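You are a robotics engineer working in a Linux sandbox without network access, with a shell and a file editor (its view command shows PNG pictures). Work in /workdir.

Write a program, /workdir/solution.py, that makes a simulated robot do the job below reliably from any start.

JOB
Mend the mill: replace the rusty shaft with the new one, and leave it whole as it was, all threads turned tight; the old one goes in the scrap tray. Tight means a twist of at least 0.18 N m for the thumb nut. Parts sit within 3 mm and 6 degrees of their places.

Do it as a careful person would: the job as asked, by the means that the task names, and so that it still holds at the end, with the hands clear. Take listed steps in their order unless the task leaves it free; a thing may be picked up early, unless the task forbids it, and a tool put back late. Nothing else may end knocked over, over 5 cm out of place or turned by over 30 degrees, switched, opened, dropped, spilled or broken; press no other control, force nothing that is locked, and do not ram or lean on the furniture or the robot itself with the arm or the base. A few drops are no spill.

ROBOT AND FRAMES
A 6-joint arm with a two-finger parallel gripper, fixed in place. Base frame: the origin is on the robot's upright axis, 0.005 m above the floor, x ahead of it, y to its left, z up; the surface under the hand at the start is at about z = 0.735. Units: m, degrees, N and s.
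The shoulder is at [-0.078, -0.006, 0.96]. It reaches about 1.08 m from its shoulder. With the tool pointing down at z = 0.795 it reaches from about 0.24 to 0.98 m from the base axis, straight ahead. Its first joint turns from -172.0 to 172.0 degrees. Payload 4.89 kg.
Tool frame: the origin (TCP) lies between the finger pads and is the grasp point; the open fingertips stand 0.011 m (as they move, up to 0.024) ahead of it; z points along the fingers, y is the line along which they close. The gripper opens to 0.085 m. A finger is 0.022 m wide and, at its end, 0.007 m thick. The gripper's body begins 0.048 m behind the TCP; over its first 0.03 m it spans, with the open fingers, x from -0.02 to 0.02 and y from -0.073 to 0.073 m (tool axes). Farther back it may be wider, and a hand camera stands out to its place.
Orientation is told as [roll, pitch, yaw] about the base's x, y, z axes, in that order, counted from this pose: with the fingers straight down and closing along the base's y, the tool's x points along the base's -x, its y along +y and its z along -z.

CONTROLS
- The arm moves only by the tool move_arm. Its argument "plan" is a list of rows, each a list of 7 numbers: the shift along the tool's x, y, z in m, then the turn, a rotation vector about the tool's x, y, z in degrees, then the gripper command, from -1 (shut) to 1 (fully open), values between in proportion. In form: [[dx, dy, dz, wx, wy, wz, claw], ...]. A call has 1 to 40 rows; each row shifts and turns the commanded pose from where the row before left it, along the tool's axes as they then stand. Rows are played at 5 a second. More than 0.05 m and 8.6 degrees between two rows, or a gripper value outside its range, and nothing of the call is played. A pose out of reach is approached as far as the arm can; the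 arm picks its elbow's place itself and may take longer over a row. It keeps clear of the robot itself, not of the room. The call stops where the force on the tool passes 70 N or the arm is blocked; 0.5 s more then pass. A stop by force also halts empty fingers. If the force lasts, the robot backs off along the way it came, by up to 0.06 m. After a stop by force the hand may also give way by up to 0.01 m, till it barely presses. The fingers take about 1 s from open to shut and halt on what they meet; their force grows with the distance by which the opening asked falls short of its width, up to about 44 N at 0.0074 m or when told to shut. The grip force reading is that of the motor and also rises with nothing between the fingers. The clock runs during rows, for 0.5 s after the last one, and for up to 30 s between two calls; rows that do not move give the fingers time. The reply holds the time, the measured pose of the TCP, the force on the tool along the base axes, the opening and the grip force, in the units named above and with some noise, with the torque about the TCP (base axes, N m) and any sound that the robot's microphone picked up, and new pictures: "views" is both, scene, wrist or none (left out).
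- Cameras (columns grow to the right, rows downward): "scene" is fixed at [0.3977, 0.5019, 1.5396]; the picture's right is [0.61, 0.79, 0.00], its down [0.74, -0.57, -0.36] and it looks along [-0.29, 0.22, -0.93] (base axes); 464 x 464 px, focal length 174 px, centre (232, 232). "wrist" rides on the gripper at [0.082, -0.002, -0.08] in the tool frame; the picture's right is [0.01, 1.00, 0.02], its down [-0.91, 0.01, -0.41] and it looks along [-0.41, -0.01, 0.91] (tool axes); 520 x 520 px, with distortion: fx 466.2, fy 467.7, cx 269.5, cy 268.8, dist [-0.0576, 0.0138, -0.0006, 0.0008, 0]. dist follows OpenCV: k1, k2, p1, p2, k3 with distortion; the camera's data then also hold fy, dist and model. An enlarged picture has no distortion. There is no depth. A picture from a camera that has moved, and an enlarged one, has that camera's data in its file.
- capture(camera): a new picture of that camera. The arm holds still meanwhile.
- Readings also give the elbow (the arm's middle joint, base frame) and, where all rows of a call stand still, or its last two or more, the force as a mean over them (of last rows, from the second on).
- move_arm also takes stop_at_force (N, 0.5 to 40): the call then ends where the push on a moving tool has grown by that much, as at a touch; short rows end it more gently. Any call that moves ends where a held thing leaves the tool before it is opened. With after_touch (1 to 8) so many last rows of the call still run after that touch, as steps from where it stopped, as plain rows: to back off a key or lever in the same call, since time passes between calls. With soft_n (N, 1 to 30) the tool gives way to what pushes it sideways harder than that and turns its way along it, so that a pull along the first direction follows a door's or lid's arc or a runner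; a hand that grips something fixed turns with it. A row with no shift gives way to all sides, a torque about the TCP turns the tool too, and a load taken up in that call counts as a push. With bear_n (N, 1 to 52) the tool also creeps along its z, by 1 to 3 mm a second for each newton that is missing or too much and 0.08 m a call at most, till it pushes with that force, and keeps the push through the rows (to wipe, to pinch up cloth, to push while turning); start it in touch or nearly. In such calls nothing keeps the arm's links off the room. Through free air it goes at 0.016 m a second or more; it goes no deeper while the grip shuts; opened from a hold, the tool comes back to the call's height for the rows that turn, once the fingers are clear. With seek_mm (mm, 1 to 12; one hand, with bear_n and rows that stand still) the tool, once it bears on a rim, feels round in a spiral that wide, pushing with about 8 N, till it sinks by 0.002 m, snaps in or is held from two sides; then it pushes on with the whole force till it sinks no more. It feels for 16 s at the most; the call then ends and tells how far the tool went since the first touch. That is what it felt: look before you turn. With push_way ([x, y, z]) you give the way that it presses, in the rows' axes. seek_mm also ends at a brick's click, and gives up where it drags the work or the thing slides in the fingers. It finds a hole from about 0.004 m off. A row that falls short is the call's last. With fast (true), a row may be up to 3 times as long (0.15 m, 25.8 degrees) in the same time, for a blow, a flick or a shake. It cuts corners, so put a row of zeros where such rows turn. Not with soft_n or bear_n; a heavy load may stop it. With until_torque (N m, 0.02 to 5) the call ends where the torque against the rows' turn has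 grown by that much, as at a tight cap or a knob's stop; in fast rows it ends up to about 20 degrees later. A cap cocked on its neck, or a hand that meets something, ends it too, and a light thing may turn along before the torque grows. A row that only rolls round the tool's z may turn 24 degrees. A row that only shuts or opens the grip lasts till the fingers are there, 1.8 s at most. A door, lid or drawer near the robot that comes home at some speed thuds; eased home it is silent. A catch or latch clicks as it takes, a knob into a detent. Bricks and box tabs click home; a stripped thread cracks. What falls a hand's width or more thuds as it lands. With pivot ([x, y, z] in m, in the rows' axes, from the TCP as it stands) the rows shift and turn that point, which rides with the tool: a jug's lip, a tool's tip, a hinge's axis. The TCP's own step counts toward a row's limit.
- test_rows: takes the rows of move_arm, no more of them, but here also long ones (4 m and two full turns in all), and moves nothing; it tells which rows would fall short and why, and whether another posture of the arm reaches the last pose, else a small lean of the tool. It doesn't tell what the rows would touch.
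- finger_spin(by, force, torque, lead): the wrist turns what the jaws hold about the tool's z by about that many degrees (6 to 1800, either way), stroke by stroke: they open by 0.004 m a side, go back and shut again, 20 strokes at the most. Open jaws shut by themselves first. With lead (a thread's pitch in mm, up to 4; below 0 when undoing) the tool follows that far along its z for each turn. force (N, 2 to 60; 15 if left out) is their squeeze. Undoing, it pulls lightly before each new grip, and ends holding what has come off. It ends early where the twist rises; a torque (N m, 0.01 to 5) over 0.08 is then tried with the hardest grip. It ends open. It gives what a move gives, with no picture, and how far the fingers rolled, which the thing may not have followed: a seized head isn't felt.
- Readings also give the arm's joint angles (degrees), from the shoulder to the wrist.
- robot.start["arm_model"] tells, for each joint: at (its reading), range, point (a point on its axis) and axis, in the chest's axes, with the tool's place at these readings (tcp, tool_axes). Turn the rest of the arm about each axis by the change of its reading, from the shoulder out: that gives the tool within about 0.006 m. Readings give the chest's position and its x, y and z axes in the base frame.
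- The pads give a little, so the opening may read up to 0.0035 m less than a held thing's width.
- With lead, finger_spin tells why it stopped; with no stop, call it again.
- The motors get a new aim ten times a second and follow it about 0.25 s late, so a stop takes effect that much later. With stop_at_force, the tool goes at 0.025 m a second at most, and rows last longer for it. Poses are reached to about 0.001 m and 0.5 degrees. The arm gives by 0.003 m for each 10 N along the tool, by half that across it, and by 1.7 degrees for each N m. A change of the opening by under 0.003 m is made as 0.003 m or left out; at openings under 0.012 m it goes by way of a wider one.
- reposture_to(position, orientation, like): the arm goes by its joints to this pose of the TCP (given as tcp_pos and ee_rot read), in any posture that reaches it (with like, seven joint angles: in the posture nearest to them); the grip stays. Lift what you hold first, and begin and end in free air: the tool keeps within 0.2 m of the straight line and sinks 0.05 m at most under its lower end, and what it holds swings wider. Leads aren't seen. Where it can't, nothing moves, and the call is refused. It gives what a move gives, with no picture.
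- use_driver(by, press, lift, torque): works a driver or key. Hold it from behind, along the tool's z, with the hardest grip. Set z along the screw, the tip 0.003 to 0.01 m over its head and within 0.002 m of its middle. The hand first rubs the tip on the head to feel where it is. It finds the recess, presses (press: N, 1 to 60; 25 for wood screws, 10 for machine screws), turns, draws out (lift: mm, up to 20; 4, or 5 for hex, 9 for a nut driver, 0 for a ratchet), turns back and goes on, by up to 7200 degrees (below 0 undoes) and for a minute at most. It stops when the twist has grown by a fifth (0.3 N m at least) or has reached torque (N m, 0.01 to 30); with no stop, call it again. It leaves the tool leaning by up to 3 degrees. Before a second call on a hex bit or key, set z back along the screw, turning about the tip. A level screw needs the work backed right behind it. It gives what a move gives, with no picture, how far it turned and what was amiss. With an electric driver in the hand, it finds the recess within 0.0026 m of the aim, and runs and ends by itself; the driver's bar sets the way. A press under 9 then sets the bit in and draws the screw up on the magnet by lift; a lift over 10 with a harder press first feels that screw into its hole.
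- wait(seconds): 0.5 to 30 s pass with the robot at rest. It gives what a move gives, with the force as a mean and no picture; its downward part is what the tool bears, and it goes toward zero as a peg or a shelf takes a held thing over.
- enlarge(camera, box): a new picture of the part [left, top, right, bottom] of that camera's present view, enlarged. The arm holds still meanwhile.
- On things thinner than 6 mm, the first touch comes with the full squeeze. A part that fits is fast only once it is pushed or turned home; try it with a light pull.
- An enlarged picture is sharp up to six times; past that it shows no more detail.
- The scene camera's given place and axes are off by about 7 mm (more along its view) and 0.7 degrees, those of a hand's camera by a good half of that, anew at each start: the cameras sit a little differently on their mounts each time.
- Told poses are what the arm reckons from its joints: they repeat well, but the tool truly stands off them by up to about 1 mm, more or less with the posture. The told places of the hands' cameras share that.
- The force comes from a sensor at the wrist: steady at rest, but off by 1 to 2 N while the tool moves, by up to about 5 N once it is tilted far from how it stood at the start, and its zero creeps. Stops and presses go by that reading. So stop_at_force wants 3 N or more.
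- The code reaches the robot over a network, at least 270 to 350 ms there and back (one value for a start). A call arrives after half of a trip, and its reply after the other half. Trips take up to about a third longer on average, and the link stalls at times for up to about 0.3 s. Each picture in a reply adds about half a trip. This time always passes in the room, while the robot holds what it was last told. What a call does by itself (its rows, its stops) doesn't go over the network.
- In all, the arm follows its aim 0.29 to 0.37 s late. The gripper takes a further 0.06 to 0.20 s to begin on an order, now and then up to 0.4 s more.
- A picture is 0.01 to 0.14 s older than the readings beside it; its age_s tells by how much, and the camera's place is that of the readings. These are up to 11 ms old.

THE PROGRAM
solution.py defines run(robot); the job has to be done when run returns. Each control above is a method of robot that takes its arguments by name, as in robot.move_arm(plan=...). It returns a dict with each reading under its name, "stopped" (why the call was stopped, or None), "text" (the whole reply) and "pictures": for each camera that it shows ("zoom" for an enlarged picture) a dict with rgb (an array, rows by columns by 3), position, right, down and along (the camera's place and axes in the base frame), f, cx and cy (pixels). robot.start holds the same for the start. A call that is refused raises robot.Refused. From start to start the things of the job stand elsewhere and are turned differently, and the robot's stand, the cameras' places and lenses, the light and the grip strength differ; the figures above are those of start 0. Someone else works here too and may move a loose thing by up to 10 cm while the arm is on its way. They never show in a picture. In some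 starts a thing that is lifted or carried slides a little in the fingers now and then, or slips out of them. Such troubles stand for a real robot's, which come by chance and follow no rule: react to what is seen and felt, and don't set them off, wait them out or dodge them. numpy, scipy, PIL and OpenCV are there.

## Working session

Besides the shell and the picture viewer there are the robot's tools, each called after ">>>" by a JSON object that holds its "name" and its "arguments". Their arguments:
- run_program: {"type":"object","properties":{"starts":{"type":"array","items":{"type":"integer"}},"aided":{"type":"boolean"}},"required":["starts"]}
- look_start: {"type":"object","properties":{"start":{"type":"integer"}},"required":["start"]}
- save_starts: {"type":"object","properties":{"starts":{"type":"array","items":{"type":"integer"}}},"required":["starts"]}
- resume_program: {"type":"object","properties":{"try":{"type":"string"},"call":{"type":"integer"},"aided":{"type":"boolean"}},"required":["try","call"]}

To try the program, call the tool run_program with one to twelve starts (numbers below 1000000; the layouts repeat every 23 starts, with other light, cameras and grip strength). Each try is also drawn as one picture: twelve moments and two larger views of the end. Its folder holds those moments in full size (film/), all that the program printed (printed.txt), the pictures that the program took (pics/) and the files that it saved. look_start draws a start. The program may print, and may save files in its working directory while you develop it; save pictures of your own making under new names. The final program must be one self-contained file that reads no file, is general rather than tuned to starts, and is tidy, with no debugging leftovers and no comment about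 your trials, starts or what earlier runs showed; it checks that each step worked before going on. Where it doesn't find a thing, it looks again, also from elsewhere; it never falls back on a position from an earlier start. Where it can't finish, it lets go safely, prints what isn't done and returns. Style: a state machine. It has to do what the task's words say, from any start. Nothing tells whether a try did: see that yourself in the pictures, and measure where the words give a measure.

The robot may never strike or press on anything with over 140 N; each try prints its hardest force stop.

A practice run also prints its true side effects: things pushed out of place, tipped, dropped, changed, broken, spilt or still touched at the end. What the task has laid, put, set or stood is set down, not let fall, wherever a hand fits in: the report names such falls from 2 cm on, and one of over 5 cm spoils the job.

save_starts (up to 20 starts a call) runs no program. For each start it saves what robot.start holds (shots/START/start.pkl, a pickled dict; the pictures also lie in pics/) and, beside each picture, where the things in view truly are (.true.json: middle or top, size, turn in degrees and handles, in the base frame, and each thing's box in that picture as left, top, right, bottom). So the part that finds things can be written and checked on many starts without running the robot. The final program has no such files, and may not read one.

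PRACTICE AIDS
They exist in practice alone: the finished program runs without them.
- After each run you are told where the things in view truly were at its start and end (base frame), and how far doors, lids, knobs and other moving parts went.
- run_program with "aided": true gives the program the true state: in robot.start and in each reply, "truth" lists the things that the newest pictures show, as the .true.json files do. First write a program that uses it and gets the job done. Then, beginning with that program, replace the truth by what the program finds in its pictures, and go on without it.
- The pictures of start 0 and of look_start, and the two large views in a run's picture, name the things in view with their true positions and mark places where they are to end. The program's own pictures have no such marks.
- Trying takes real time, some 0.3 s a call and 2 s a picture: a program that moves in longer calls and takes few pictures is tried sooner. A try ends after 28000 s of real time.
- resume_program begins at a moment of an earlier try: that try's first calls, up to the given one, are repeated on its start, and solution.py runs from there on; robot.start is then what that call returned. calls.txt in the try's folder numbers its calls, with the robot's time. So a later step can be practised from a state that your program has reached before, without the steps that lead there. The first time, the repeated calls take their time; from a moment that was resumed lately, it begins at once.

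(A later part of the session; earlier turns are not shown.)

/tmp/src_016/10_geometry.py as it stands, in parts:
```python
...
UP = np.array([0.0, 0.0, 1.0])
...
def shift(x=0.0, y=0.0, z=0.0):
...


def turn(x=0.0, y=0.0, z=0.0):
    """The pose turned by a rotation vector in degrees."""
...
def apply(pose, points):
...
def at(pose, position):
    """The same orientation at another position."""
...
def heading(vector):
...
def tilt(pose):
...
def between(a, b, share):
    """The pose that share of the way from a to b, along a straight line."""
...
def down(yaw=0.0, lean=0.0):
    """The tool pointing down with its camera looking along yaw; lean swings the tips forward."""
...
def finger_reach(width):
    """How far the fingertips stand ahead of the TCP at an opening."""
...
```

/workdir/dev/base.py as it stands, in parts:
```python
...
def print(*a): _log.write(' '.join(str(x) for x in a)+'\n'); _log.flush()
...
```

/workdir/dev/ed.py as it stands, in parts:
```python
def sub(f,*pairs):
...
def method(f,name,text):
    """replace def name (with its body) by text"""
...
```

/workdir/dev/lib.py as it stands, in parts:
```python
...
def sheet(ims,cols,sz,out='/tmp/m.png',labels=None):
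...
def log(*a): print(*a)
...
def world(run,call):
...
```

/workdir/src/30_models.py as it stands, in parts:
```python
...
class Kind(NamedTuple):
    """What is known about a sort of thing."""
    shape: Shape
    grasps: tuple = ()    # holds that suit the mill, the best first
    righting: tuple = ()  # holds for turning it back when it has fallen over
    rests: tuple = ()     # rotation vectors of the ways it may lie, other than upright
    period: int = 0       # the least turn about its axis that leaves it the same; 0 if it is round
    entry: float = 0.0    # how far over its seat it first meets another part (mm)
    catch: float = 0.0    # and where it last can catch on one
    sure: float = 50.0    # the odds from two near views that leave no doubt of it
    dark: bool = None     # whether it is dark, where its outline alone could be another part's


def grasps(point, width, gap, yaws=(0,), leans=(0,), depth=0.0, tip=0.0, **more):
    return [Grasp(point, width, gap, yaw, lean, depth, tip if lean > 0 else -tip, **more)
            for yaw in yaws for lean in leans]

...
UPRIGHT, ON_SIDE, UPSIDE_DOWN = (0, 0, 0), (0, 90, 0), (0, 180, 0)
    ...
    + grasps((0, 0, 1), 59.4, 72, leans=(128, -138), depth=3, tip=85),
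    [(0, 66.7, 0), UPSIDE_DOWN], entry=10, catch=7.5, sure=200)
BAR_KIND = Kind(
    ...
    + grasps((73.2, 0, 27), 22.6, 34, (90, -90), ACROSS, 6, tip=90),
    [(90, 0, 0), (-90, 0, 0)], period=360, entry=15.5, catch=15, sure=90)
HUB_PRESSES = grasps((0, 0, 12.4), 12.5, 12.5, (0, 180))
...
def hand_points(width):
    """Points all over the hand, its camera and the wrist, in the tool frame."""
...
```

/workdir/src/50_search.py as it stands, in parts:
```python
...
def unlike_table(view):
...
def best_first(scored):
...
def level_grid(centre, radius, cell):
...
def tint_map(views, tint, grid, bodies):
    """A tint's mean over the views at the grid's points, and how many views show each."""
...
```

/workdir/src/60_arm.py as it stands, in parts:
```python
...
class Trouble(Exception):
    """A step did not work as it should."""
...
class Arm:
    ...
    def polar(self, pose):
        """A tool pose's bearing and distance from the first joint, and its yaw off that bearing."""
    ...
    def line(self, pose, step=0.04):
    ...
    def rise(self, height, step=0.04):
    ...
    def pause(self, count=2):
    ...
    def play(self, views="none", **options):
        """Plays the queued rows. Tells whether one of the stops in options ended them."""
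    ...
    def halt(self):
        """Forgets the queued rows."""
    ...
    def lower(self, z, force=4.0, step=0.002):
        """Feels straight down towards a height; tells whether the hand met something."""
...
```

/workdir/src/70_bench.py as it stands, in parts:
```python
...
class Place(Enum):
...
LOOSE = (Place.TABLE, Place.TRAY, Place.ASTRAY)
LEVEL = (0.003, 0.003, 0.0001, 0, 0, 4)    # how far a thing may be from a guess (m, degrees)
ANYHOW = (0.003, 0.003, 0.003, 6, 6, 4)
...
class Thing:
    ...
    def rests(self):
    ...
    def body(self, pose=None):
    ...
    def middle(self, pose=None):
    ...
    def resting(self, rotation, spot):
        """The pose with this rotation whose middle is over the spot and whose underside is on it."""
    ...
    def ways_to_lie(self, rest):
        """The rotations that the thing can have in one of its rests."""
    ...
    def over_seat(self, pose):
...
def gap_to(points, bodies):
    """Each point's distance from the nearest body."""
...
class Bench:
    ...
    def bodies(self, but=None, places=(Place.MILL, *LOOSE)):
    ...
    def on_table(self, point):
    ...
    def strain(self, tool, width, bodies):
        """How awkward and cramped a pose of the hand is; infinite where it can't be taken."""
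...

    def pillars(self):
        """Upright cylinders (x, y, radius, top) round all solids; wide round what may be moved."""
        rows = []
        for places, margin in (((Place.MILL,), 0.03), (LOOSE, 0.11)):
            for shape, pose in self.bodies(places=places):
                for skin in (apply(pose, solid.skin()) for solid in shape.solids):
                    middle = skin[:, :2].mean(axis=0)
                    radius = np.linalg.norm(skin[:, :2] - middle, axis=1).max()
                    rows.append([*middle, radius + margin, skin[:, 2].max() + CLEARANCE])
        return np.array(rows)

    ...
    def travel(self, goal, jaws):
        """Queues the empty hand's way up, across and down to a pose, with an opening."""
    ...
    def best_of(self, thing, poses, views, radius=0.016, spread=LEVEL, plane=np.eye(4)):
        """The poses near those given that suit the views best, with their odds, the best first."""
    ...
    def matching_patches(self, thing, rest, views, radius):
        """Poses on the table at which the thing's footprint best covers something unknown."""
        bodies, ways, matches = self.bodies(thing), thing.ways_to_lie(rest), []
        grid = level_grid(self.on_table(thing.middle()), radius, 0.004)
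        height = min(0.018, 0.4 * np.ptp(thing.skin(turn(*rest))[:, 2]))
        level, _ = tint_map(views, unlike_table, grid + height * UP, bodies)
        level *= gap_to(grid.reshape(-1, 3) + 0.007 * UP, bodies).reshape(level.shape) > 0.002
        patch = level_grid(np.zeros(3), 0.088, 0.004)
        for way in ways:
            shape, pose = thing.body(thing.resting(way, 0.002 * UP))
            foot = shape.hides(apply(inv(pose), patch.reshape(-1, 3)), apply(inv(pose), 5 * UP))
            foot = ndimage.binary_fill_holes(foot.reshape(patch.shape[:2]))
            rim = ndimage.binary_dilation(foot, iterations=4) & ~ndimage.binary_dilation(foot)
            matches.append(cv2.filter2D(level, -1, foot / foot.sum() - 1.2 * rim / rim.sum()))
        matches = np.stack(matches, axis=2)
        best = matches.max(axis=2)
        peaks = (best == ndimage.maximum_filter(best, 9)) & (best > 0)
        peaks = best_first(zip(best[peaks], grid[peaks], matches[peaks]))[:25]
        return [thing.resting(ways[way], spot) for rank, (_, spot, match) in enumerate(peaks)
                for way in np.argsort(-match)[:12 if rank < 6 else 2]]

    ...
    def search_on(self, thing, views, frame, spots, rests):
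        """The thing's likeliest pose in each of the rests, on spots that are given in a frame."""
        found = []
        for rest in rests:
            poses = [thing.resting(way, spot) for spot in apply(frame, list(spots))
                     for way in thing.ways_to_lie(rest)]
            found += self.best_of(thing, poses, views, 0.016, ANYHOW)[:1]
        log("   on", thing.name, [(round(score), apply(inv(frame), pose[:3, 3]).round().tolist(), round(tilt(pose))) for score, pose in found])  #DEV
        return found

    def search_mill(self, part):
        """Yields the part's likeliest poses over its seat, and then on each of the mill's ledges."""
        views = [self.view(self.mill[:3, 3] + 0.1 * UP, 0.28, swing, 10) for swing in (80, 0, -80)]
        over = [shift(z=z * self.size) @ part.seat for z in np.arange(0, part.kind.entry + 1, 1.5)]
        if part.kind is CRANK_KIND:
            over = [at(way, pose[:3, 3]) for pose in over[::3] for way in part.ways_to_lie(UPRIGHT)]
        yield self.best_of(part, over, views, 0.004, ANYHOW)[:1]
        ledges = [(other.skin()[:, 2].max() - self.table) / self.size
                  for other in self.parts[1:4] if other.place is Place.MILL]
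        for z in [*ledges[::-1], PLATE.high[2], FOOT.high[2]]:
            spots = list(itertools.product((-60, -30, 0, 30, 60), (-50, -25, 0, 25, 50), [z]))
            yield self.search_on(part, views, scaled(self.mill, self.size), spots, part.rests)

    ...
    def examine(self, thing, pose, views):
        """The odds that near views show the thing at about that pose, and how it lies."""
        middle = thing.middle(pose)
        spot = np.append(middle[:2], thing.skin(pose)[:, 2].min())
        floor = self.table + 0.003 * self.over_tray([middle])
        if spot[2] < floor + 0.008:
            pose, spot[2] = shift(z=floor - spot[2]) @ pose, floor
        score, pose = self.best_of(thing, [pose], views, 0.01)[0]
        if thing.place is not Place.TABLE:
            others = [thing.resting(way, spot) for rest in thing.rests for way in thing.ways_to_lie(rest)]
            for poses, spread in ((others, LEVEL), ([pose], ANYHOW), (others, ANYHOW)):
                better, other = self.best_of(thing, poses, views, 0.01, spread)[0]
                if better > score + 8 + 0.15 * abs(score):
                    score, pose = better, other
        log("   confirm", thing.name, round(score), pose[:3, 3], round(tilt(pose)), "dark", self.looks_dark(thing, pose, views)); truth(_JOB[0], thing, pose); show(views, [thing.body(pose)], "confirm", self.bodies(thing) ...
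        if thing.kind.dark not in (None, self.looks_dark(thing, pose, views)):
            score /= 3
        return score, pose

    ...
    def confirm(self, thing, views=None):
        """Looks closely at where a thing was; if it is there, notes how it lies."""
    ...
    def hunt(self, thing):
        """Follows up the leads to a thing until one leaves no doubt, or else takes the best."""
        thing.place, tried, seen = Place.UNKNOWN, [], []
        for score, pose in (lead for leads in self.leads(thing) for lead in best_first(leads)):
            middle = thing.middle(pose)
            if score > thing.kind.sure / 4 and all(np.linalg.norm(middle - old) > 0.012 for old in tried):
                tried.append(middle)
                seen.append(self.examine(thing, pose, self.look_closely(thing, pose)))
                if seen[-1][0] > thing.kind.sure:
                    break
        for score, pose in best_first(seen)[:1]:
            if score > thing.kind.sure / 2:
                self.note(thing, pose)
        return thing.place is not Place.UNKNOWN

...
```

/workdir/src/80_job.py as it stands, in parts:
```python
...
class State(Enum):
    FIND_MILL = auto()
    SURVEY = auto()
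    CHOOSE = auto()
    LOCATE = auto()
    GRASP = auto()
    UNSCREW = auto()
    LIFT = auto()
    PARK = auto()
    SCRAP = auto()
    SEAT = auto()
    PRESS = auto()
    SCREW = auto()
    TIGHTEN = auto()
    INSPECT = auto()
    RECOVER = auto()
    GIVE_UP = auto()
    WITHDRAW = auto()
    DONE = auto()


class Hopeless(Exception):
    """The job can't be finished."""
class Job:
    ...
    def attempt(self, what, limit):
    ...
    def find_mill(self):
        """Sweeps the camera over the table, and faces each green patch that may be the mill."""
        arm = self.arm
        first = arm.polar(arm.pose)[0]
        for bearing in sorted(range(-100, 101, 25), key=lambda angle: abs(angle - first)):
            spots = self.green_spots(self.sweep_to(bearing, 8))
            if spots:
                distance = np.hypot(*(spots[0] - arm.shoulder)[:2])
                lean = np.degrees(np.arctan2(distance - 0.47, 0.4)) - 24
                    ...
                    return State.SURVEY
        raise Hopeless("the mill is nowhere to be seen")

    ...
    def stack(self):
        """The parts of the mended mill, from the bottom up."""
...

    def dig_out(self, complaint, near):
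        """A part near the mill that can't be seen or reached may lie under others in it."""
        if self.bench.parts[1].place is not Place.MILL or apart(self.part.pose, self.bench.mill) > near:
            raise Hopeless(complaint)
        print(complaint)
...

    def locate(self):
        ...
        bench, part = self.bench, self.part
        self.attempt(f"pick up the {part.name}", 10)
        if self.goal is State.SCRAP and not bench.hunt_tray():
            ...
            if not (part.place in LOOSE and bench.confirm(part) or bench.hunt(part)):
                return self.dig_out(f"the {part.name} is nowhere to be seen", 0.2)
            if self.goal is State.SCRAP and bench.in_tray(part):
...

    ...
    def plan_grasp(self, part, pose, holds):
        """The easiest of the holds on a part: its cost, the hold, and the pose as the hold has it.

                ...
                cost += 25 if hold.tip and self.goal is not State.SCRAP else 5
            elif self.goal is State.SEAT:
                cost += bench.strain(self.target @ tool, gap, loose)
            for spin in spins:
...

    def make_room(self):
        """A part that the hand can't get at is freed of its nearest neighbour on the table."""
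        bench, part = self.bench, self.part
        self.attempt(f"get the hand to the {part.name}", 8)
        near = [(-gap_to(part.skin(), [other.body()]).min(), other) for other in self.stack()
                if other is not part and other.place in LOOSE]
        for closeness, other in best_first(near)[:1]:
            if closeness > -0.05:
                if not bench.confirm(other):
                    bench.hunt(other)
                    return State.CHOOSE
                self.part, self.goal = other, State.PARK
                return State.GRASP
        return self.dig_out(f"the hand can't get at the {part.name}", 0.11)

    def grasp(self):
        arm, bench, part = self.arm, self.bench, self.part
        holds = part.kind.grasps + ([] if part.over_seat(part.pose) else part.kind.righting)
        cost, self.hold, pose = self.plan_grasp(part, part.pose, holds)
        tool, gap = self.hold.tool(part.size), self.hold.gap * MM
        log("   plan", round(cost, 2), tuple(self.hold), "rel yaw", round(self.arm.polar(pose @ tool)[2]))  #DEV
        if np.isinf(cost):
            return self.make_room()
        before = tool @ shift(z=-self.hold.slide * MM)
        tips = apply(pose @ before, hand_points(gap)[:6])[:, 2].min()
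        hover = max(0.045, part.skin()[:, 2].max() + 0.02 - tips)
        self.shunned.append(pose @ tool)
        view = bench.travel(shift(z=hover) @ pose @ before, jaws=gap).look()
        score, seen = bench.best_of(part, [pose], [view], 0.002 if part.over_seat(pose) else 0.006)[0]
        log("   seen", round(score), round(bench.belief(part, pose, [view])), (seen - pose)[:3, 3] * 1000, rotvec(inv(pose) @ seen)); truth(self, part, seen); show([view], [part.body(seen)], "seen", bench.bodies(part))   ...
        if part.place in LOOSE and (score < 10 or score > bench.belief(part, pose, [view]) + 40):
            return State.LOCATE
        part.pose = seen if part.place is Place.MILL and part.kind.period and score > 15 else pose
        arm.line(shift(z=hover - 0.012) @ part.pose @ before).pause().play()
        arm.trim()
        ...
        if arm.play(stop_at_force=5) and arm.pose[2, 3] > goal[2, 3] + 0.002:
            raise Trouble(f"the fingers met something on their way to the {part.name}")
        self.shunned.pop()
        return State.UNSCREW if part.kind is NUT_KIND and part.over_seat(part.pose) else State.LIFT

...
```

View /tmp/m.png

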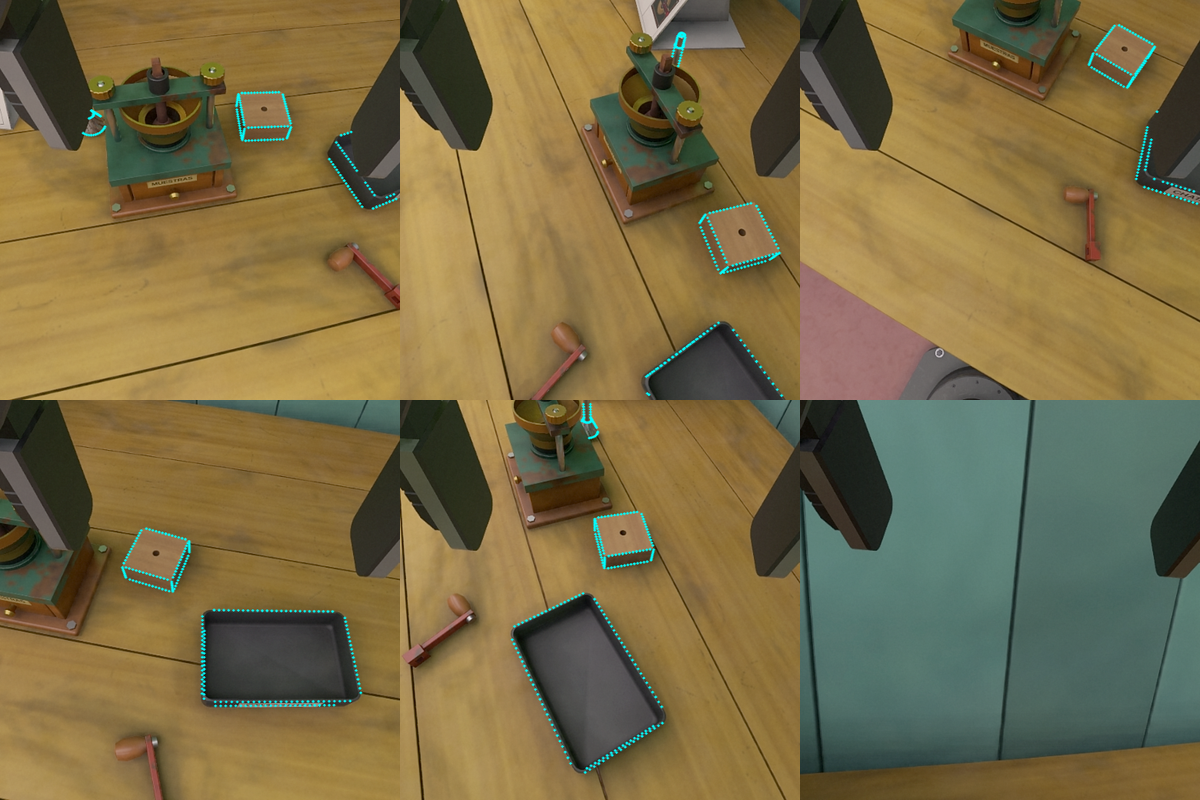

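```bash
cd /workdir && cat > /tmp/t.py <<'EOF'
exec(open('/workdir/dev/lib.py').read())
job,b,R,V=world('027_start80',23); p=job.part
views=[V(i) for i in (24,25,29,30,31)]
print(p.middle())
for rest in p.rests[1:]:
    poses=b.matching_patches(p,rest,views,0.38)
    print(rest,[(i,p.middle(q)[:2].round(3).tolist(),round(heading(q[:,0]))) for i,q in enumerate(poses) if np.hypot(*(p.middle(q)[:2]-[.342,.34]))<.08][:14])
    print([ (round(s),p.middle(q).round(3),round(heading(q[:,0]))) for s,q in b.best_of(p,[p.resting(w,b.on_table([.342,.34])) for w in p.ways_to_lie(rest)],views,0.03)])
grid=level_grid(b.on_table(p.middle()),.38,.004); lv,_=tint_map(views,unlike_table,grid+.009*UP,b.bodies(p))
sheet([(255*lv).astype(np.uint8),(255*unlike_table(views[2])).astype(np.uint8)[::-1,::-1]],2,500)
EOF
python3 /tmp/t.py
```

```text
[0.352 0.543 0.928]
(90, 0, 0) [(48, [0.36, 0.275], 132), (49, [0.36, 0.275], 126), (50, [0.36, 0.275], 138), (51, [0.36, 0.275], 120), (52, [0.36, 0.275], 114), (53, [0.36, 0.275], 144), (54, [0.36, 0.275], 108), (55, [0.36, 0.275], 150), (56, [0.36, 0.275], 102), (57, [0.36, 0.275], 156), (58, [0.36, 0.275], 96), (59, [0.36, 0.275], 162), (80, [0.336, 0.335], -78), (81, [0.336, 0.335], -72)]
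[(-82, array([0.366, 0.328, 0.753]), 68), (-86, array([0.37 , 0.326, 0.753]), 63), (-97, array([0.341, 0.335, 0.753]), -117), (-99, array([0.356, 0.335, 0.753]), 88)]
(-90, 0, 0) [(0, [0.316, 0.331], -54), (1, [0.316, 0.331], -48), (2, [0.316, 0.331], -60), (3, [0.316, 0.331], -42), (4, [0.316, 0.331], -66), (5, [0.316, 0.331], -36), (6, [0.316, 0.331], -24), (7, [0.316, 0.331], -30), (8, [0.316, 0.331], -18), (9, [0.316, 0.331], -72), (10, [0.316, 0.331], -12), (11, [0.316, 0.331], 0), (74, [0.36, 0.323], -132), (75, [0.36, 0.323], -138)]
[(287, array([0.343, 0.339, 0.753]), 64), (287, array([0.343, 0.339, 0.753]), 64), (268, array([0.342, 0.339, 0.753]), 63), (157, array([0.347, 0.338, 0.753]), 71)]
```

View /tmp/m.png

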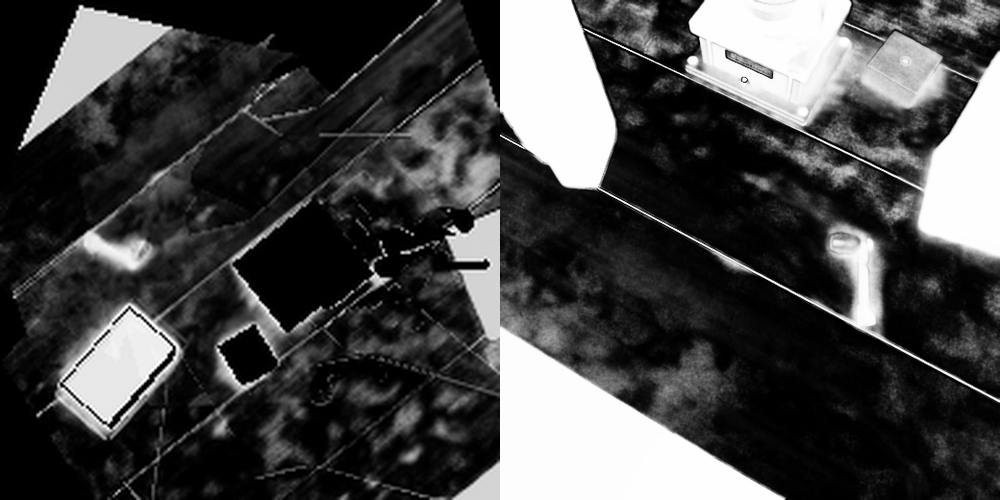

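```bash
cd /workdir && grep -h "plan.* 90) rel" runs/027*/log.txt | head; cat > /tmp/e.py <<'EOF'
import sys; sys.path.insert(0,'/workdir/dev'); sys.dont_write_bytecode=True
from ed import *
sub('30','''[(0, 66.7, 0), UPSIDE_DOWN], entry=10''','''[(0, 66.7, 0), UPSIDE_DOWN, (0, 30, 0)], entry=10''',
'''[(90, 0, 0), (-90, 0, 0)], period=360, entry=15.5, catch=15, sure=90)''','''[(90, 0, 0), (-90, 0, 0), (0, -158.5, 0)], period=360, entry=15.5, catch=15, sure=110)''')
sub('70','''[:12 if rank < 6 else 2]]''','''[:None if rank < 5 else 3]]''',
'''        if thing.place is not Place.TABLE:
            others = [thing.resting(way, spot) for rest in thing.rests for way in thing.ways_to_lie(rest)]
            for poses, spread in ((others, LEVEL), ([pose], ANYHOW), (others, ANYHOW)):
                better, other = self.best_of(thing, poses, views, 0.01, spread)[0]
                if better > score + 8 + 0.15 * abs(score):
                    score, pose = better, other
''','''        others = [thing.resting(way, spot) for rest in thing.rests for way in thing.ways_to_lie(rest)]
        doubts = [(others, LEVEL), ([pose], ANYHOW), (others, ANYHOW)]
        for poses, spread in doubts[:1 if thing.place is Place.TABLE else None]:
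            better, other = self.best_of(thing, poses, views, 0.01, spread)[0]
            if better > score + 8 + 0.15 * abs(score):
                score, pose = better, other
''',
'''            found += self.best_of(thing, poses, views, 0.016, ANYHOW)[:1]
        log("   on"''','''            poses = [pose for pose in poses if np.median(gap_to(thing.skin(pose), self.bodies()[:1]))]
            found += self.best_of(thing, poses, views, 0.016, ANYHOW)[:1]
        log("   on"''',
'''(-60, -30, 0, 30, 60), (-50, -25, 0, 25, 50), [z]))''','''range(-70, 71, 28), range(-58, 59, 29), [z]))''',
'''            middle = thing.middle(pose)
            if score > thing.kind.sure / 4 and all(np.linalg.norm(middle - old) > 0.012 for old in tried):
''','''            middle = thing.middle(pose)
            if (score > thing.kind.sure / 4 and self.arm.polar(pose)[1] < 1.05
                    and all(np.linalg.norm(middle - old) > 0.012 for old in tried)):
''','''if score > thing.kind.sure / 2:''','''if score > 0.4 * thing.kind.sure:''',
'''    def pillars(self):
''','''    def pushes(self, part):
        """Yields ways to push a part into the open: the cost and the tool's first and last pose."""
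        bodies, skin, points = self.bodies(part), part.skin(), hand_points(0.0)
        for angle in range(0, 360, 10):
            way = 0.09 * turn(z=angle)[:3, 0]
            rear = ((part.middle() - skin) @ way).max() / (way @ way) + 0.2
            gaps = gap_to(np.vstack([skin + share * way for share in (0.2, 0.5, 0.8)]), bodies)
            for yaw, lean in itertools.product(range(0, 360, 90), (0, 30, -30)):
                tool = at(down(angle + yaw, lean), part.middle() - rear * way) @ shift(z=-finger_reach(0))
                tool = shift(z=skin[:, 2].min() + 0.002 - apply(tool, points)[:, 2].min()) @ tool
                cramp = max(self.strain(shift(*share * way) @ tool, 0, bodies) for share in (0, 0.5, 1))
                yield cramp + rear + 30 * np.exp(-gaps / 0.01).mean(), tool, shift(*way) @ tool

    def pillars(self):
''')
method('80','make_room','''
    def make_room(self):
        """Frees a part that the hand can't get at: of its neighbour, of the mill, or by a push."""
        bench, part = self.bench, self.part
        self.attempt(f"get the hand to the {part.name}", 8)
        self.tries[part, "bump"] = 0
        near = [(-gap_to(part.skin(), [other.body()]).min(), other) for other in self.stack()
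                if other is not part and other.place in LOOSE]
        for closeness, other in best_first(near)[:1]:
            if closeness > -0.04 and not bench.confirm(other):
                bench.hunt(other)
                return State.CHOOSE
            if closeness > -0.04 and self.plan_grasp(other, other.pose, other.kind.holds)[0] < 10:
                self.part, self.goal = other, State.PARK
                return State.GRASP
        if part.skin()[:, 2].min() > bench.table + 0.04:
            return self.dig_out(f"the hand can't get at the {part.name}")
        return State.PUSH

    def push(self):
        """Pushes the part across the table with the shut fingers."""
        arm, part = self.arm, self.part
        cost, start, end = min(self.bench.pushes(part), key=lambda option: option[0])
        log("   push", round(cost, 2), start[:3, 3], end[:3, 3], round(tilt(start)))  #DEV
        if np.isinf(cost):
            raise Hopeless(f"the hand can't get at the {part.name}")
        self.bench.travel(shift(z=0.05) @ start, jaws=0).pause().play()
        if not arm.lower(start[2, 3], 5.0, 0.004) or arm.pose[2, 3] < start[2, 3] + 0.002:
            arm.line(end, 0.005).play(stop_at_force=10)
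            part.pose, part.place = shift(*0.7 * (arm.pose - start)[:2, 3]) @ part.pose, Place.UNKNOWN
        arm.halt()
        arm.line(between(arm.aim, start, 0.1)).rise(0.05, 0.01).play()
        return State.CHOOSE
''')
sub('80','''    def dig_out(self, complaint, near):''','''    def dig_out(self, complaint):''','''self.bench.mill) > near:''','''self.bench.mill) > 0.2:''',
'''is nowhere to be seen", 0.2)''','''is nowhere to be seen")''',
'''    GRASP = auto()
''','''    GRASP = auto()
    MAKE_ROOM = auto()
    PUSH = auto()
''',
'''        if np.isinf(cost):
            return self.make_room()
''','''        if np.isinf(cost) or part.place in LOOSE and self.tries[part, "bump"] >= 2:
            return State.MAKE_ROOM
''','''            raise Trouble(f"the fingers met something on their way to the {part.name}")
        self.shunned.pop()''','''            self.tries[part, "bump"] += 1
            raise Trouble(f"the fingers met something on their way to the {part.name}")
        self.shunned.pop()''',
'''        holds = part.kind.grasps + ([] if part.over_seat(part.pose) else part.kind.righting)
''','''        holds = part.kind.grasps if part.over_seat(part.pose) else part.kind.holds
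''','''            elif self.goal is State.SEAT:
''','''            elif self.goal is State.SEAT and part is self.part:
''','''self.attempt(f"pick up the {part.name}", 10)''','''self.attempt(f"pick up the {part.name}", 14)''')
sub('30','''could be another part's
''','''could be another part's

    @property
    def holds(self):
        return [*self.grasps, *self.righting]
''')
EOF
python3 /tmp/e.py; cat > /tmp/t.py <<'EOF'
exec(open('/workdir/dev/lib.py').read())
import time
for run,c in (('027_start47',198),('027_start83',188),('027_start53',264),('026_start63',73),('027_start49',339)):
    job,b,R,V=world(run,c); p=job.part; t=time.time()
    cost,s,e=min(b.pushes(p),key=lambda o:o[0]); d=(e-s)[:3,3]
    print(run,p.name,round(cost,2),'dir',round(heading(d)),'part x',round(heading(p.pose[:,0])),'z',round(heading(p.pose[:,2])),'tilt',round(tilt(s)),round(time.time()-t,1), 'next',job.plan_grasp(p,shift(*d*.9)@p.pose,p.kind.holds)[:2])
EOF
python3 /tmp/t.py | cut -c1-220
```

```text
027_start47 rusty shaft 3.85 dir 110 part x -154 z -63 tilt 150 2.2 next (np.float64(2.4587445993979475), Grasp(point=(0, 0, 60), width=11.5, gap=28, yaw=90, lean=60, depth=5, tip=97.5, slide=0.0, roll=0.0))
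027_start83 rusty shaft 5.77 dir 160 part x -99 z -8 tilt 180 2.3 next (np.float64(9.245674790743347), Grasp(point=(0, 0, 55), width=11.5, gap=28, yaw=0, lean=-97, depth=5, tip=-97.5, slide=0.0, roll=0.0))
027_start53 bridge bar 2.89 dir 140 part x -64 z 0 tilt 150 2.4 next (np.float64(6.907796515063617), Grasp(point=(-28, 0, 1.8), width=23.2, gap=32, yaw=180, lean=0, depth=0.0, tip=-0.0, slide=0.0, roll=0.0))
026_start63 collar 14.16 dir -30 part x -137 z 133 tilt 150 2.4 next (np.float64(31.00566789704315), Grasp(point=(0, 0, 9.5), width=20.9, gap=32, yaw=0, lean=90, depth=7, tip=90, slide=0.0, roll=0.0))
027_start49 bridge bar 8.66 dir -60 part x -60 z 0 tilt 150 2.4 next (np.float64(11.803314749426507), Grasp(point=(45, 0, 1.8), width=23.2, gap=32, yaw=180, lean=0, depth=0.0, tip=-0.0, slide=0.0, roll=0.0))
```

```bash
cd /workdir && ls && ls dev src && wc -l src/*.py && cat dev/build.sh && cat dev/drops.py
```

```text
dev
pics
runs
shots
solution.py
src
start0
dev:
base.py
build.sh
calib.pkl
calls.py
conf.py
data.py
devtools.py
dims.py
drops.py
e1.py
e2.py
e3.py
e4.py
e5.py
e6.py
e7.py
e8.py
ed.py
extra.py
last.sh
layouts.py
lib.py
m.py
measure.py
refit.py
rests.py
slides.py
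sum.sh
tail.sh
track.py

src:
10_geometry.py
20_solids.py
30_models.py
40_fitting.py
50_search.py
60_arm.py
70_bench.py
80_job.py
  101 src/10_geometry.py
  131 src/20_solids.py
  171 src/30_models.py
  154 src/40_fitting.py
   75 src/50_search.py
  195 src/60_arm.py
  432 src/70_bench.py
  733 src/80_job.py
 1992 total
#!/bin/sh
# build.sh [final | resume RUN CALL]: concatenate src into solution.py (with or without the logging lines)
cd /workdir
if [ "$1" = final ]; then cat src/*.py | grep -v '#DEV' > solution.py
else (cat src/*.py; cat dev/devtools.py; [ "$1" = resume ] && echo "RESUME = ('$2', $3)"; [ -f dev/extra.py ] && cat dev/extra.py) > solution.py; fi
python3 -c "import ast;ast.parse(open('/workdir/solution.py').read())" && wc -l solution.py
# practice only: the program lets go of a part itself now and then, to exercise its recovery
import random
_P_DROP = {'crank': .4, 'collar': .4, 'left nut': .25, 'right nut': .25, 'bridge bar': .4, 'hopper': .4, 'ring burr': .4, 'rusty shaft': .4, 'new shaft': .4}
_rng = [None]; _seen = set()
def _carry(self, pose):
    arm = self.arm
    if _rng[0] is None: _rng[0] = random.Random(int(arm.first.rgb.sum()))
    rng = _rng[0]
    self.bench.carry(pose @ inv(self.grip), self.part.skin(self.grip))
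    key = (self.part.name, self.goal)
    if key not in _seen:
        _seen.add(key)
        if rng.random() < _P_DROP[self.part.name]:
            k = rng.randrange(2, max(3, len(arm.rows) - 1)); w = arm.width
            arm.rows = [list(r) for r in arm.rows[:k + 4]]
            for r in arm.rows[k:]: r[6] = 2 * (w + 0.006) / arm.OPEN - 1
            arm.held_width = None; arm.claw = arm.rows[-1][6]
            log('   SELF DROP', self.part.name, 'row', k)
            arm.pause(3).play(); arm.halt(); arm.jaws(w + .02).play(); arm.jaws(0).play()
            raise Trouble('practice drop of the ' + self.part.name)
    return self.see_grip()
Job.carry = _carry
```

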